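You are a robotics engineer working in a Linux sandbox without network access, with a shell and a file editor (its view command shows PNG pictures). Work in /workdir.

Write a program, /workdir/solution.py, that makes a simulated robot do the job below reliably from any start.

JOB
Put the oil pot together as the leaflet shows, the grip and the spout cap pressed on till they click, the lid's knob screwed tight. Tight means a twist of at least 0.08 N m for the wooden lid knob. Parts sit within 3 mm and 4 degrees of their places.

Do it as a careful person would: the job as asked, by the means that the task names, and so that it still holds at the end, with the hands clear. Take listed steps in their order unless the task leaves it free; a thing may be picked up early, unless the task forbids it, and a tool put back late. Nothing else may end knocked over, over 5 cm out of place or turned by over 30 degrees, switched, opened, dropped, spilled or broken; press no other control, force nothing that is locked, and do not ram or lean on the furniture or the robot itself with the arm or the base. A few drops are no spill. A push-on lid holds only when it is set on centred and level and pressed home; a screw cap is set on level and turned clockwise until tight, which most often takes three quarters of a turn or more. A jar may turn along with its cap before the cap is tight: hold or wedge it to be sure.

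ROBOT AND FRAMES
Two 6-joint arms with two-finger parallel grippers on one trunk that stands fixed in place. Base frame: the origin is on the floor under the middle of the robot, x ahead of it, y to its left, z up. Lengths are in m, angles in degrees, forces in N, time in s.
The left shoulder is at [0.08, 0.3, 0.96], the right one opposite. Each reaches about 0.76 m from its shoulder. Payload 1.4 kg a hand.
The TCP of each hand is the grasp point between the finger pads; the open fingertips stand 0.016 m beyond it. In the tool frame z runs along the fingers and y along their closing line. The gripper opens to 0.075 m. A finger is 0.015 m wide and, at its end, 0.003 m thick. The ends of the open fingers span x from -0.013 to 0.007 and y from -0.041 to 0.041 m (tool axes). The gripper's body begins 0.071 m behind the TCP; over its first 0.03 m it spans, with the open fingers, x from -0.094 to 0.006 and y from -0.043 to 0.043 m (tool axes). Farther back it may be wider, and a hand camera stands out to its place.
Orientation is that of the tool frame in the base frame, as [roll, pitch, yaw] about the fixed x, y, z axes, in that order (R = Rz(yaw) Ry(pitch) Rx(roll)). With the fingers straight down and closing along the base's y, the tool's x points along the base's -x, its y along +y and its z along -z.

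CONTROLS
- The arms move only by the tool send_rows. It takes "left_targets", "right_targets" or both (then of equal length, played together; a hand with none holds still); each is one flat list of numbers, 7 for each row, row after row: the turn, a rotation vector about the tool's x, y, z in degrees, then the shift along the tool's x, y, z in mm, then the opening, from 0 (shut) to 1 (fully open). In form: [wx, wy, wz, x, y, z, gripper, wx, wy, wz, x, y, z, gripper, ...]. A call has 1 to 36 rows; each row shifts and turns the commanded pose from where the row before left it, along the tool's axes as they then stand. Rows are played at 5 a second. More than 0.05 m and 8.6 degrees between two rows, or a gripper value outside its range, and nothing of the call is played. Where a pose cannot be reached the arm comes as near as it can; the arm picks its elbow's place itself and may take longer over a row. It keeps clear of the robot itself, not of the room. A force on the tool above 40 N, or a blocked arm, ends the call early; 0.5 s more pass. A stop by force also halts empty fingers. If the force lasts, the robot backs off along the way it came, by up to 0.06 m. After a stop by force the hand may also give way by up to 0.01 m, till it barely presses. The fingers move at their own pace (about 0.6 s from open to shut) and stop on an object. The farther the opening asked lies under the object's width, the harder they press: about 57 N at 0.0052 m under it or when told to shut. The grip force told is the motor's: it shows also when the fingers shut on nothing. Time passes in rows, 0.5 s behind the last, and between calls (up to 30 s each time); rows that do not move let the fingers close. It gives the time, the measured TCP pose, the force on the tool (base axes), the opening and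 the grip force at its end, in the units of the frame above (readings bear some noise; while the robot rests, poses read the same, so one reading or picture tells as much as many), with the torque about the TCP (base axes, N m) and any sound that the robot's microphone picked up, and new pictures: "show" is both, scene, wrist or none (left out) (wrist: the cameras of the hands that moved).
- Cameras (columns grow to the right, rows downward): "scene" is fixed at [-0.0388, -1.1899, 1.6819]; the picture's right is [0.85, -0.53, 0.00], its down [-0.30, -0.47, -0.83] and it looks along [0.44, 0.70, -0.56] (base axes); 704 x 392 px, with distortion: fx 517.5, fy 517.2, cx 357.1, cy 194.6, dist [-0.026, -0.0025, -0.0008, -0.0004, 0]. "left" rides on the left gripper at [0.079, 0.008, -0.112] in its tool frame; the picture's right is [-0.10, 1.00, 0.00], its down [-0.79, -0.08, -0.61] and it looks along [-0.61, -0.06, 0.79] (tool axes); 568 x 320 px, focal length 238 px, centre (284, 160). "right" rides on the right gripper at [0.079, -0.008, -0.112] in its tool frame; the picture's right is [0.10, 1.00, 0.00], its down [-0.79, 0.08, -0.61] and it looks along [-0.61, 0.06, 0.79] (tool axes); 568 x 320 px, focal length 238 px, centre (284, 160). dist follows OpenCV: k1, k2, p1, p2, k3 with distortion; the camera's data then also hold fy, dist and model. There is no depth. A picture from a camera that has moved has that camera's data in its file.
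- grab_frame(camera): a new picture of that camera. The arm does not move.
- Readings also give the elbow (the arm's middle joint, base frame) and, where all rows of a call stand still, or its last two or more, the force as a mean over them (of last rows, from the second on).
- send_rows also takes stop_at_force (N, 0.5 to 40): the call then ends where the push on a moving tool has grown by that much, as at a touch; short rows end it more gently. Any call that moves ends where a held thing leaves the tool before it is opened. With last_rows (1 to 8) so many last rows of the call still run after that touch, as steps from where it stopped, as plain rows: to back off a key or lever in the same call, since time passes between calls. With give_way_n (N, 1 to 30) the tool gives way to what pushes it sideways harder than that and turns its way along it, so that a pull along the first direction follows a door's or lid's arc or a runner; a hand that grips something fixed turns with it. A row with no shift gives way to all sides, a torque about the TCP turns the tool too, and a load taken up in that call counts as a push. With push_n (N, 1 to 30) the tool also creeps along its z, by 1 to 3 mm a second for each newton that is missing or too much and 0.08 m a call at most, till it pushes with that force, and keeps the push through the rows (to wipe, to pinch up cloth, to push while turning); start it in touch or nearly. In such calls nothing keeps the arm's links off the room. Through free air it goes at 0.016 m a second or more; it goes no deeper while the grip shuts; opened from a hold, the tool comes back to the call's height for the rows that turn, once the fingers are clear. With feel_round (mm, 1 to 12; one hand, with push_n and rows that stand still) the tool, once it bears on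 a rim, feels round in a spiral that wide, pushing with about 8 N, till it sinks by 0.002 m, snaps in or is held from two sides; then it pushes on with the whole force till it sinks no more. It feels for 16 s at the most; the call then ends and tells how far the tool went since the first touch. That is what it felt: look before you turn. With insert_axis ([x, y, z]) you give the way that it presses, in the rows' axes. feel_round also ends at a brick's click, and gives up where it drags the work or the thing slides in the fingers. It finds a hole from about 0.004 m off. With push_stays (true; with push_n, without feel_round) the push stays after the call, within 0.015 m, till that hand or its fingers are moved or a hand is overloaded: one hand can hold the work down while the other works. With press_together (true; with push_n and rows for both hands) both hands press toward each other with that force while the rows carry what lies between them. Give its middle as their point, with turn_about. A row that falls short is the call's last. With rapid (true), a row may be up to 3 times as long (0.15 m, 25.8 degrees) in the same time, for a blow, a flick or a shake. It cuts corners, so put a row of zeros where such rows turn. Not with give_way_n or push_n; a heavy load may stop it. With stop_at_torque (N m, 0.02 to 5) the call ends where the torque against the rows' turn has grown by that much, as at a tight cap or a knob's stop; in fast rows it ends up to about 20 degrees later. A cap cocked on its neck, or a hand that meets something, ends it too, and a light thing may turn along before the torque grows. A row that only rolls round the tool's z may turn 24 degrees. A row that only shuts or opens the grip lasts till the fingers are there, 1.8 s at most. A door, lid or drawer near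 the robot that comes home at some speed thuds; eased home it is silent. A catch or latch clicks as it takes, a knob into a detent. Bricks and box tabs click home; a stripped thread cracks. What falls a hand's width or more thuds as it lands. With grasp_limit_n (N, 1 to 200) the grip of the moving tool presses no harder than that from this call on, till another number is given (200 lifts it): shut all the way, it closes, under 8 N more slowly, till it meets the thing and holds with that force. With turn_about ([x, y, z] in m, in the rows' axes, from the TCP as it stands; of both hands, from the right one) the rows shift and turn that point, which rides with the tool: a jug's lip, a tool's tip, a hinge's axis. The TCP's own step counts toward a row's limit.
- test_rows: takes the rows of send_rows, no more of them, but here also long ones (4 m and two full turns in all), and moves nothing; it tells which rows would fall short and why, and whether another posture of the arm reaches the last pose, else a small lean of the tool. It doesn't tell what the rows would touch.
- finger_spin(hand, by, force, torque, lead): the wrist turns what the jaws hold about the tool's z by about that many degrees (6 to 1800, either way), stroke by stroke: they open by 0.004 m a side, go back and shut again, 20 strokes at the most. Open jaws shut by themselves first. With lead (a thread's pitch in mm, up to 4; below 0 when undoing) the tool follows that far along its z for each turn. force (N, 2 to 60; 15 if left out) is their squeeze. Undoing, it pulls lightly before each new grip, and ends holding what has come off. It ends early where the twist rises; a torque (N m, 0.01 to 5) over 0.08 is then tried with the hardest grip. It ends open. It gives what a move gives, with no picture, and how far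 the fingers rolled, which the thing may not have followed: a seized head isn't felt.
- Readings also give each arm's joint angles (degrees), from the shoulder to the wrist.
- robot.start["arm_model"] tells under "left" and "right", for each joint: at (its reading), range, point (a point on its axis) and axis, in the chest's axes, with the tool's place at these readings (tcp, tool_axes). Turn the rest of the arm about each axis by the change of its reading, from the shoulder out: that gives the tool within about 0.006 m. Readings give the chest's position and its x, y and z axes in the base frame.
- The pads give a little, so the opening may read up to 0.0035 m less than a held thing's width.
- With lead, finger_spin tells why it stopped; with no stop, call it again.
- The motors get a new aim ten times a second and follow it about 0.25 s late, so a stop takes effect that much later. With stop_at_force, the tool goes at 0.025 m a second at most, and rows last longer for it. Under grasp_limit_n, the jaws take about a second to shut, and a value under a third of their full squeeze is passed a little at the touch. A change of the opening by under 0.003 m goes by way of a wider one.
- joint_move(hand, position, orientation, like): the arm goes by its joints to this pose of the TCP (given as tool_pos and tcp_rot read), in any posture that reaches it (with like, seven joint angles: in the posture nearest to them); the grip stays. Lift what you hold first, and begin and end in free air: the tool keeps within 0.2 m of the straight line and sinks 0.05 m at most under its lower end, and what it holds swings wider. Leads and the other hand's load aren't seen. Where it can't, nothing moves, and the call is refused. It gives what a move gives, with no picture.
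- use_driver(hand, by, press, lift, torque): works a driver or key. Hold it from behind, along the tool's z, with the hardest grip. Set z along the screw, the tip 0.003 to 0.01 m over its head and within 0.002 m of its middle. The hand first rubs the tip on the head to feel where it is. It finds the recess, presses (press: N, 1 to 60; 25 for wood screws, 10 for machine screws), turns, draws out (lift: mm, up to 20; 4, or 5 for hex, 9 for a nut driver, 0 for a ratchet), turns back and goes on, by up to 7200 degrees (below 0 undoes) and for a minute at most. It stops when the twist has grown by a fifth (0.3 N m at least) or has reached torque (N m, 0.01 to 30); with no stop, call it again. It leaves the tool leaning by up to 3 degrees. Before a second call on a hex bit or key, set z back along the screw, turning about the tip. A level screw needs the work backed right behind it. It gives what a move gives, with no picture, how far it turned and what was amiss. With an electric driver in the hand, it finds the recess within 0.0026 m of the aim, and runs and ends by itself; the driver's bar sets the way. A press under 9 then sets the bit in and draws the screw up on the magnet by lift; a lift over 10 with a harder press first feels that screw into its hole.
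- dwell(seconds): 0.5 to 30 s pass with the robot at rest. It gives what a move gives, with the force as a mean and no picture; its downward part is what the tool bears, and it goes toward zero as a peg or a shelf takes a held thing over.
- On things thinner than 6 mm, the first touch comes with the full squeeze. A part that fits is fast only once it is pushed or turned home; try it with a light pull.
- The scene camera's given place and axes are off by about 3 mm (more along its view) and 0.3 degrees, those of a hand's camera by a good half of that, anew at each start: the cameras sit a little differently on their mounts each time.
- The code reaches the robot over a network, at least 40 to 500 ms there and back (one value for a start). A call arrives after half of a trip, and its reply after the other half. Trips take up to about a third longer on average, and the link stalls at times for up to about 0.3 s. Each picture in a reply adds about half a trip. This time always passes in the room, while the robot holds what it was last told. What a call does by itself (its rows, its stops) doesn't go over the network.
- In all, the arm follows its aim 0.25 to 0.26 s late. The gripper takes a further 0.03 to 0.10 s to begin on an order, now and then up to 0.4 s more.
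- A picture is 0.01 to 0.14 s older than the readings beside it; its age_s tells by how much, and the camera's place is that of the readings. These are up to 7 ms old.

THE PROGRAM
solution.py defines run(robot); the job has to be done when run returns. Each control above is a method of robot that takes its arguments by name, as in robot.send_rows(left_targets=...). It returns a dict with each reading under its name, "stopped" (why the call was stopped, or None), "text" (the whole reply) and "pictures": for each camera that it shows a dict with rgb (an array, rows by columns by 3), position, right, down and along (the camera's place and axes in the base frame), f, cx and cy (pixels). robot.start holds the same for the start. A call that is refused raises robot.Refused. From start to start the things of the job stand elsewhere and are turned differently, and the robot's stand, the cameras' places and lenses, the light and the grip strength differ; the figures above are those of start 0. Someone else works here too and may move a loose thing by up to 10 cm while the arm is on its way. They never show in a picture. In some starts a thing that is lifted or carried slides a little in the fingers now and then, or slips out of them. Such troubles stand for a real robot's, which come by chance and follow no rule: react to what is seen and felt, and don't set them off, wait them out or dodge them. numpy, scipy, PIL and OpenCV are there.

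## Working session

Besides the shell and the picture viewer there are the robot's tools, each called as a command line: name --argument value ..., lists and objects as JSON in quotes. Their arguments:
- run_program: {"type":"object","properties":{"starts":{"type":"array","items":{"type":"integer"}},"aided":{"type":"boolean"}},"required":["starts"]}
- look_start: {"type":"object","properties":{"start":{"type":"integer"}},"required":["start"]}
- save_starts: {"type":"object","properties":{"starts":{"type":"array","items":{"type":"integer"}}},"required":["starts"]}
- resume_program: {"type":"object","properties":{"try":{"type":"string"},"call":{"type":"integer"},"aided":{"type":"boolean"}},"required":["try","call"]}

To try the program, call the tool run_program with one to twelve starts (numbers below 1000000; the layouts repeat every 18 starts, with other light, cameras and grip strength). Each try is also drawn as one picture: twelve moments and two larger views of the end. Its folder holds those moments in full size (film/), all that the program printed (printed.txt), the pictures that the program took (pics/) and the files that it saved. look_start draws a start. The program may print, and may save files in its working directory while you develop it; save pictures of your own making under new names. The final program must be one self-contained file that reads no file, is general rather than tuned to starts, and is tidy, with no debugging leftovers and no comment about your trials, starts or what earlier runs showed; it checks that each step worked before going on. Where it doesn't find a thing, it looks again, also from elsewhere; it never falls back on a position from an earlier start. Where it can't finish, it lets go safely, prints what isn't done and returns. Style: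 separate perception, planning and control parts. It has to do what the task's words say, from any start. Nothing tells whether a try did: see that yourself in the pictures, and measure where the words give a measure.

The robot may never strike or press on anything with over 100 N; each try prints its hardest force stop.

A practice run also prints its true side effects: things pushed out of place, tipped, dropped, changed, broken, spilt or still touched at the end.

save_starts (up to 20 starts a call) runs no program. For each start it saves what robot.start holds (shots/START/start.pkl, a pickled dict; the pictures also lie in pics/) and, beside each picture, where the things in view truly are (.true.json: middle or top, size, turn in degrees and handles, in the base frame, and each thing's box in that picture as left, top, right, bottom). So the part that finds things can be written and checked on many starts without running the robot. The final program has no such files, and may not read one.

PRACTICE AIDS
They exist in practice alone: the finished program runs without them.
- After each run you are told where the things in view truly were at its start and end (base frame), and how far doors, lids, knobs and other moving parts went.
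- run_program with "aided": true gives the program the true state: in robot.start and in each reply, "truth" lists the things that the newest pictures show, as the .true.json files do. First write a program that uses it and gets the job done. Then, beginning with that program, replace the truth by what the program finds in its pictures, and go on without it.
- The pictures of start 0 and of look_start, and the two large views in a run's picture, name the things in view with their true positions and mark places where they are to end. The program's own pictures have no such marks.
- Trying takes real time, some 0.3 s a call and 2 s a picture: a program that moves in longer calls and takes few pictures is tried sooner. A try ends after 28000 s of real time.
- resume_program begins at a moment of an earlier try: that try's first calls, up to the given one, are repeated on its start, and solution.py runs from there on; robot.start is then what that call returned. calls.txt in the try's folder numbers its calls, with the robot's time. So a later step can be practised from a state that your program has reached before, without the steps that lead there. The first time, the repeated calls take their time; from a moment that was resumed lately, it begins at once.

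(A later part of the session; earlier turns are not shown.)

```bash
cd /workdir && grep -h TEXT runs/0*/trace.txt | cut -c1-420 | sed 's/^\[[^]]*\]//' | sort | uniq -c | sort -rn | head -20; tail -60 runs/015_start1/trace.txt | cut -c1-260; cat dev/ov.py
```

```text
    187    TEXT {} None head pan, tilt: [-1.7, 47.5]
      5    TEXT {'grasp_limit_n': 40} None head pan, tilt: [-1.7, 47.5]
      4    TEXT {} None heard: snap
      4    TEXT {'stop_at_torque': 0.05} stopped in row 2 (right hand): the torque grew by the amount asked; the commanded pose is now the measured one stopped in row 2 (right hand): the torque grew by the amount asked; the commanded pose is now the measured one
      2    TEXT {} None head pan, tilt: [-1.7, 47.5] | heard: snap
      1    TEXT {} stopped in row 13 (right hand): the held thing left the tool; the commanded pose is now the measured one stopped in row 13 (right hand): the held thing left the tool; the commanded pose is now the measured one
      1    TEXT {} right joints allow a turn about the tool's z of: [100.0, -130.0] | heard: snap
      1    TEXT {} left hand out of reach, approached as far as the arm can: row 19 (row 19: joint 4 at its end (1 is at the shoulder); short by 0.004 m and 3.0 degrees) | left joints allow a turn about the tool's z of: [0.0, -30.0]
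      1    TEXT {} None right hand out of reach, approached as far as the arm can: row 4 (row 4: joint 4 at its end (1 is at the shoulder); short by 0.004 m and 0.0 degrees)
      1    TEXT {'stop_at_torque': 0.05} stopped in row 8 (right hand): the torque grew by the amount asked; the commanded pose is now the measured one stopped in row 8 (right hand): the torque grew by the amount asked; the commanded pose is now the measured one
      1    TEXT {'stop_at_torque': 0.05} stopped in row 11 (right hand): the torque grew by the amount asked; the commanded pose is now the measured one stopped in row 11 (right hand): the torque grew by the amount asked; the commanded pose is now the measured one
      1    TEXT {'push_n': 30, 'insert_axis': [0.36429414061419396, 0.002707513903644663, 0.9312800054133168]} right joints allow a turn about the tool's z of: [100.0, -130.0]
      1    TEXT {'push_n': 20, 'insert_axis': [0.3524000671770972, 0.00355550936474992, 0.9358426956528191]} right joints allow a turn about the tool's z of: [100.0, -130.0]
      1    TEXT {'push_n': 12, 'insert_axis': [0.34776727834670135, 0.002857484340511484, 0.9375765328198928]} right joints allow a turn about the tool's z of: [100.0, -130.0]
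      1    TEXT {'grasp_limit_n': 40} right joints allow a turn about the tool's z of: [120.0, -110.0]
      1    TEXT {'grasp_limit_n': 40} left joints allow a turn about the tool's z of: [160.0, -80.0]
[349 697s 424r]   fingers right 50.0 -> 50.0 0.1
[351 702s 427r]   settle right True [ 0.4 -0.6  1.8  0.4 -0.2  0. ]
[352 704s 429r]   fingers right 0.0 -> 32.3 39.2
[353 705s 433r] look 7 right pot?.82/9/.0/.0/-1 cup+.94/58/1.0/.2/1 stra?.48/63/1.0/.0/-1 knob+.87/60/1.0/1.0/6 lid+.80/140/1.0/.9/20
[353 705s 433r] closed -0.3,0.5,0.8 r-0.1,0.1,-0.0 L1 F1 M-0.06 REL -637 lid [489  22 925] y-161 str [477  21 900] y-92 cup [491  19 871] y-112 pot [492  11 838] y-89 0.933
[353 705s 433r]    knob in hand [ 4.2  0.5 24.3] off [-1.   3.1  0.9] lid err[ 0.2  0.5 -0.6] tilt 0.5/0 str err[ 0.9 -1.9  1.3] tilt 1.4/0 yaw 2.7
[356 715s 462r] turned True -49: -1.0,4.7,-3.0 r0.4,0.8,-0.0 L35 F4 M0.06 REL -734 lid [491  22 924] y-162 str [478  21 900] y-93 cup [492  19 871] y-112 pot [493  11 838] y-89 0.933
[358 717s 468r] relaxed -1.1,5.3,-0.8 r0.3,0.6,-0.2 L5 F-0 M0.01 REL -735 lid [491  22 925] y-162 str [478  21 900] y-93 cup [492  19 871] y-112 pot [493  11 838] y-89 0.933
[359 719s 471r]   fingers right 50.0 -> 50.4 0.0
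[363 726s 477r]   settle right False [-0.2  0.7 -2.4 -0.4  0.1 -0.2]
[364 728s 480r]   fingers right 0.0 -> 32.2 38.4
[365 729s 483r] look 8 right pot?.36/4/.0/.0/-1 cup+.98/56/1.0/.2/4 stra?.49/65/.7/.1/-1 knob+.90/60/.9/1.0/4 lid+.83/143/1.0/.9/12
[365 729s 483r] closed 1.3,-0.3,5.4 r0.6,-0.3,0.0 L-0 F0 M0.01 REL -735 lid [490  22 925] y-162 str [478  21 900] y-93 cup [492  19 871] y-112 pot [493  11 838] y-89 0.933
[365 729s 483r]    knob in hand [ 7.   0.4 28.2] off [0.6 2.8 0.5] lid err[ 0.8  0.5 -0.9] tilt 0.5/0 str err[ 0.9 -1.6  1.3] tilt 1.4/0 yaw 4.0
[368 740s 518r] turned True -49: -1.0,4.9,-3.2 r0.6,0.7,0.0 L35 F5 M0.01 REL -833 lid [492  23 924] y-163 str [478  22 900] y-93 cup [492  19 871] y-112 pot [493  11 838] y-89 0.933
[370 742s 525r] relaxed -2.0,5.2,-1.3 r0.5,0.9,-0.0 L4 F0 M-0.04 REL -833 lid [491  22 925] y-163 str [478  21 900] y-93 cup [492  19 871] y-112 pot [493  11 838] y-89 0.933
[371 744s 528r]   fingers right 50.0 -> 50.5 0.1
[373 749s 531r]   settle right True [-0.3 -0.4  1.6 -0.  -0.1 -0.2]
[374 751s 534r]   fingers right 0.0 -> 32.1 37.5
[375 752s 537r] look 9 right pot+.55/12/.0/.0/6 cup+.96/68/1.0/.2/6 stra?.06/5/1.0/.1/-1 knob+.90/61/.9/1.0/2 lid+.79/147/1.0/.9/6
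[375 752s 537r] closed -0.0,0.2,1.3 r0.3,0.2,0.3 L1 F0 M0.02 REL -832 lid [489  21 925] y-164 str [477  21 900] y-93 cup [492  19 871] y-112 pot [493  11 838] y-89 0.933
[375 752s 537r]    knob in hand [ 5.3  0.5 25.1] off [-1.5  2.2  0.4] lid err[-0.3  1.  -0.7] tilt 0.3/0 str err[ 0.4 -1.8  1.3] tilt 1.4/0 yaw 4.2
[378 762s 564r] turned True -49: 0.5,6.0,-3.5 r0.1,0.6,0.0 L35 F1 M0.12 REL -929 lid [492  23 924] y-166 str [478  22 900] y-94 cup [492  19 871] y-112 pot [493  11 838] y-89 0.932
[380 764s 570r] relaxed 1.1,6.1,-1.1 r0.1,0.5,-0.1 L5 F-0 M-0.01 REL -930 lid [492  23 925] y-166 str [478  22 900] y-94 cup [492  19 871] y-112 pot [493  11 838] y-89 0.933
[381 766s 572r]   fingers right 50.0 -> 50.2 0.0
[385 774s 577r]   settle right False [ 0.4  0.7  0.7  0.2 -0.2 -0.1]
[386 776s 580r]   fingers right 0.0 -> 32.3 38.5
[387 777s 583r] look 10 right pot?.58/11/.0/.0/-1 cup+.98/65/1.0/.2/2 stra?.10/10/1.0/.1/-1 knob+.91/64/.9/1.0/1 lid+.80/145/1.0/.9/3
[387 777s 583r] closed 0.4,-1.0,0.5 r-0.1,-0.1,0.0 L-3 F1 M-0.03 REL -931 lid [489  22 925] y-166 str [477  22 900] y-93 cup [492  19 871] y-112 pot [493  11 838] y-89 0.933
[387 777s 583r]    knob in hand [ 3.6  0.8 24.7] off [-1.   2.5  0.7] lid err[ 0.1  0.5 -0.4] tilt 0.4/0 str err[ 1.  -2.5  1.3] tilt 1.4/0 yaw 4.2
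[390 786s 612r] turned True -49: -0.2,6.3,-2.9 r0.5,0.4,-0.0 L35 F11 M0.05 REL -1028 lid [492  23 924] y-168 str [478  23 900] y-94 cup [492  19 871] y-112 pot [493  11 838] y-89 0.932
[392 788s 619r] relaxed 0.2,6.3,-1.0 r0.2,0.2,-0.1 L4 F0 M0.01 REL -1029 lid [492  23 924] y-167 str [478  23 900] y-94 cup [492  19 871] y-112 pot [493  11 838] y-89 0.932
[393 791s 622r]   fingers right 50.0 -> 50.2 0.1
[397 798s 627r]   settle right False [ 0.3  0.   1.   0.  -0.1 -0. ]
[398 800s 630r]   fingers right 0.0 -> 32.4 38.1
[399 801s 633r] look 11 right pot+.81/13/.0/.0/5 cup+.97/67/1.0/.2/2 stra?.07/6/1.0/.1/-1 knob+.88/60/.9/1.0/2 lid+.80/141/.9/.9/2
[399 801s 633r] closed -0.4,-1.0,0.8 r0.0,0.5,-0.0 L-3 F-0 M-0.01 REL -1029 lid [489  21 926] y-169 str [477  22 900] y-95 cup [492  20 871] y-112 pot [493  11 838] y-89 0.933
[399 801s 633r]    knob in hand [ 3.7  0.9 24.4] off [-2.3  1.7  1.1] lid err[-1.2  0.8 -0.7] tilt 0.2/0 str err[ 0.5 -2.6  1.3] tilt 1.4/0 yaw 6.2
[401 803s 649r]   TEXT {'stop_at_torque': 0.05} stopped in row 8 (right hand): the torque grew by the amount asked; the commanded pose is now the measured one stopped in row 8 (right hand): the torque grew by the amount asked; the commanded pose is now the mea
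[402 808s 650r] turned False 16: 3.0,3.9,-0.8 r0.2,-0.7,0.0 L0 F-1 M0.02 REL -1062 lid [493  23 925] y-171 str [479  23 900] y-95 cup [492  20 871] y-112 pot [493  11 838] y-89 0.933
[402 808s 650r] CHECKPOINT snug
[403 809s 653r] look 12 right pot?.67/10/.0/.0/-1 cup+.96/53/1.0/.2/3 stra?.41/38/1.0/.1/-1 knob-.43/22/.8/1.0/-1 lid+.87/150/1.0/.9/8
[403 809s 653r] closed REL -1062 lid [493  23 925] y-171 str [479  23 900] y-95 cup [492  20 871] y-112 pot [493  11 838] y-89 0.932
[405 812s 662r] step 0 -0.5,-0.0,-4.0 r-0.2,0.4,-0.4 L56 F10 M0.01 REL -1061 lid [493  23 924] y-172 str [480  23 900] y-95 cup [492  20 871] y-112 pot [493  11 838] y-89 0.932
[407 814s 668r] step -3 -0.5,0.2,-3.9 r0.1,0.2,0.5 L57 F14 M0.12 REL -1063 lid [493  23 924] y-172 str [480  23 900] y-95 cup [492  20 871] y-112 pot [493  11 838] y-89 0.932
[409 816s 675r] step -6 -0.7,0.8,-4.3 r0.1,0.3,1.1 L56 F8 M0.24 REL -1066 lid [493  24 924] y-172 str [480  23 901] y-95 cup [493  20 871] y-112 pot [494  12 838] y-89 0.932
[411 817s 681r] step -9 -0.6,0.7,-4.3 r0.1,0.2,1.1 L56 F9 M0.20 REL -1069 lid [493  24 924] y-172 str [480  23 900] y-95 cup [493  20 871] y-112 pot [494  12 838] y-89 0.932
[413 819s 687r] step -12 -0.7,1.2,-4.3 r-0.0,0.2,0.9 L57 F11 M0.21 REL -1072 lid [493  24 924] y-172 str [480  23 900] y-95 cup [493  20 871] y-112 pot [494  12 838] y-89 0.932
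[415 821s 694r] step -15 -0.5,1.1,-3.9 r0.2,-0.0,0.9 L57 F14 M0.18 REL -1075 lid [494  24 924] y-172 str [480  23 900] y-95 cup [493  20 871] y-112 pot [494  12 838] y-89 0.932
[417 822s 701r] step -18 0.7,0.3,-4.2 r0.3,0.1,1.2 L57 F14 M0.23 REL -1077 lid [494  24 924] y-172 str [480  23 900] y-95 cup [493  20 871] y-112 pot [494  12 838] y-89 0.932
[419 824s 708r] step -21 -0.8,1.6,-4.7 r0.0,0.2,1.7 L56 F9 M0.28 REL -1080 lid [494  24 924] y-172 str [480  23 900] y-95 cup [493  20 871] y-112 pot [494  12 838] y-89 0.932
[421 826s 714r] step -24 -0.3,1.4,-4.7 r0.0,0.0,1.6 L56 F10 M0.24 REL -1080 lid [494  24 924] y-175 str [480  23 900] y-95 cup [493  20 871] y-112 pot [494  12 838] y-89 0.932
[423 828s 721r] step -27 -0.2,1.6,-4.5 r0.1,-0.1,1.8 L56 F10 M0.28 REL -1081 lid [494  24 924] y-177 str [480  24 900] y-95 cup [493  20 871] y-112 pot [494  12 838] y-89 0.932
[425 830s 727r] step -30 0.0,1.7,-4.7 r0.1,0.1,1.8 L56 F9 M0.26 REL -1081 lid [495  24 924] y180 str [481  24 900] y-96 cup [493  21 871] y-113 pot [494  12 838] y-89 0.932
[427 831s 734r] step -33 0.1,1.9,-4.6 r-0.1,0.1,1.6 L56 F8 M0.27 REL -1080 lid [495  24 924] y176 str [481  24 900] y-96 cup [493  21 871] y-113 pot [494  12 838] y-89 0.932
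[429 833s 743r] step -36 -0.0,2.7,-4.2 r-0.0,0.2,1.8 L56 F14 M0.39 REL -1081 lid [494  24 924] y174 str [481  24 900] y-96 cup [494  21 871] y-113 pot [494  12 838] y-90 0.932
[431 835s 751r] step -39 0.3,2.5,-4.8 r0.1,-0.2,2.0 L55 F11 M0.26 REL -1080 lid [495  24 924] y171 str [481  24 900] y-96 cup [494  21 871] y-113 pot [494  12 838] y-90 0.932
[433 839s 763r]   fingers right 50.0 -> 50.2 0.0
[434 839s 764r] open REL -1081 lid [495  24 924] y171 str [481  24 900] y-97 cup [494  21 871] y-113 pot [494  12 838] y-90 0.932
[436 841s 766r] up REL -1081 lid [495  24 924] y171 str [481  24 900] y-97 cup [494  21 871] y-113 pot [494  12 838] y-90 0.932
exec(open('/workdir/dev/off.py').read())
def views(run):
    L,P=pickle.load(open(f'/workdir/runs/{run}/spy.pkl','rb'))
    shots=[r for r in L[1:] if r.get('pictures')]
    last=[r for r,nx in zip(shots,shots[1:]+[None]) if not(nx and nx['n']==r['n']+1 and list(nx['pictures'])==list(r['pictures']) and not any(p['n']==r['n'] for p in P))]
    out={}
    for p in P:
        r=last[p['i']]; v=View(p['cam'],r['pictures'][p['cam']],None); h=Hull.__new__(Hull); h.planes,h.first=p['arms'][:2]
        out[p['i']]=(v,p['P'],(h,p['arms'][2]))
    return out
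if __name__=='__main__':
    V=views(sys.argv[1]); ims=[]
    for a in sys.argv[2:]:
        i,*n=a.split(':'); v,P,arms=V[int(i)]
        S=3 if n else 1.4
        im=overlay(v,[(SHAPES[k],T) for k,T in P.items()],S,[arms]) if 'raw' not in n else cv2.resize(v.rgb.astype(np.uint8),None,fx=S,fy=S,interpolation=cv2.INTER_CUBIC)
        if n:
            c=v.project(apply(P[n[0]],UP*SHAPES[n[0]].height/2))*S; x=int(np.clip(c[0]-320,0,im.shape[1]-640)); y=int(np.clip(c[1]-260,0,im.shape[0]-520)); im=im[y:y+520,x:x+640]
        im=np.ascontiguousarray(im[::-1,::-1] if v.camera!='scene' else im); cv2.putText(im,a,(5,20),0,0.7,(255,0,255),2); ims.append(im)
    save(ims,'ov.png',3 if ims[0].shape[1]<700 and len(ims)>4 else 2)
```

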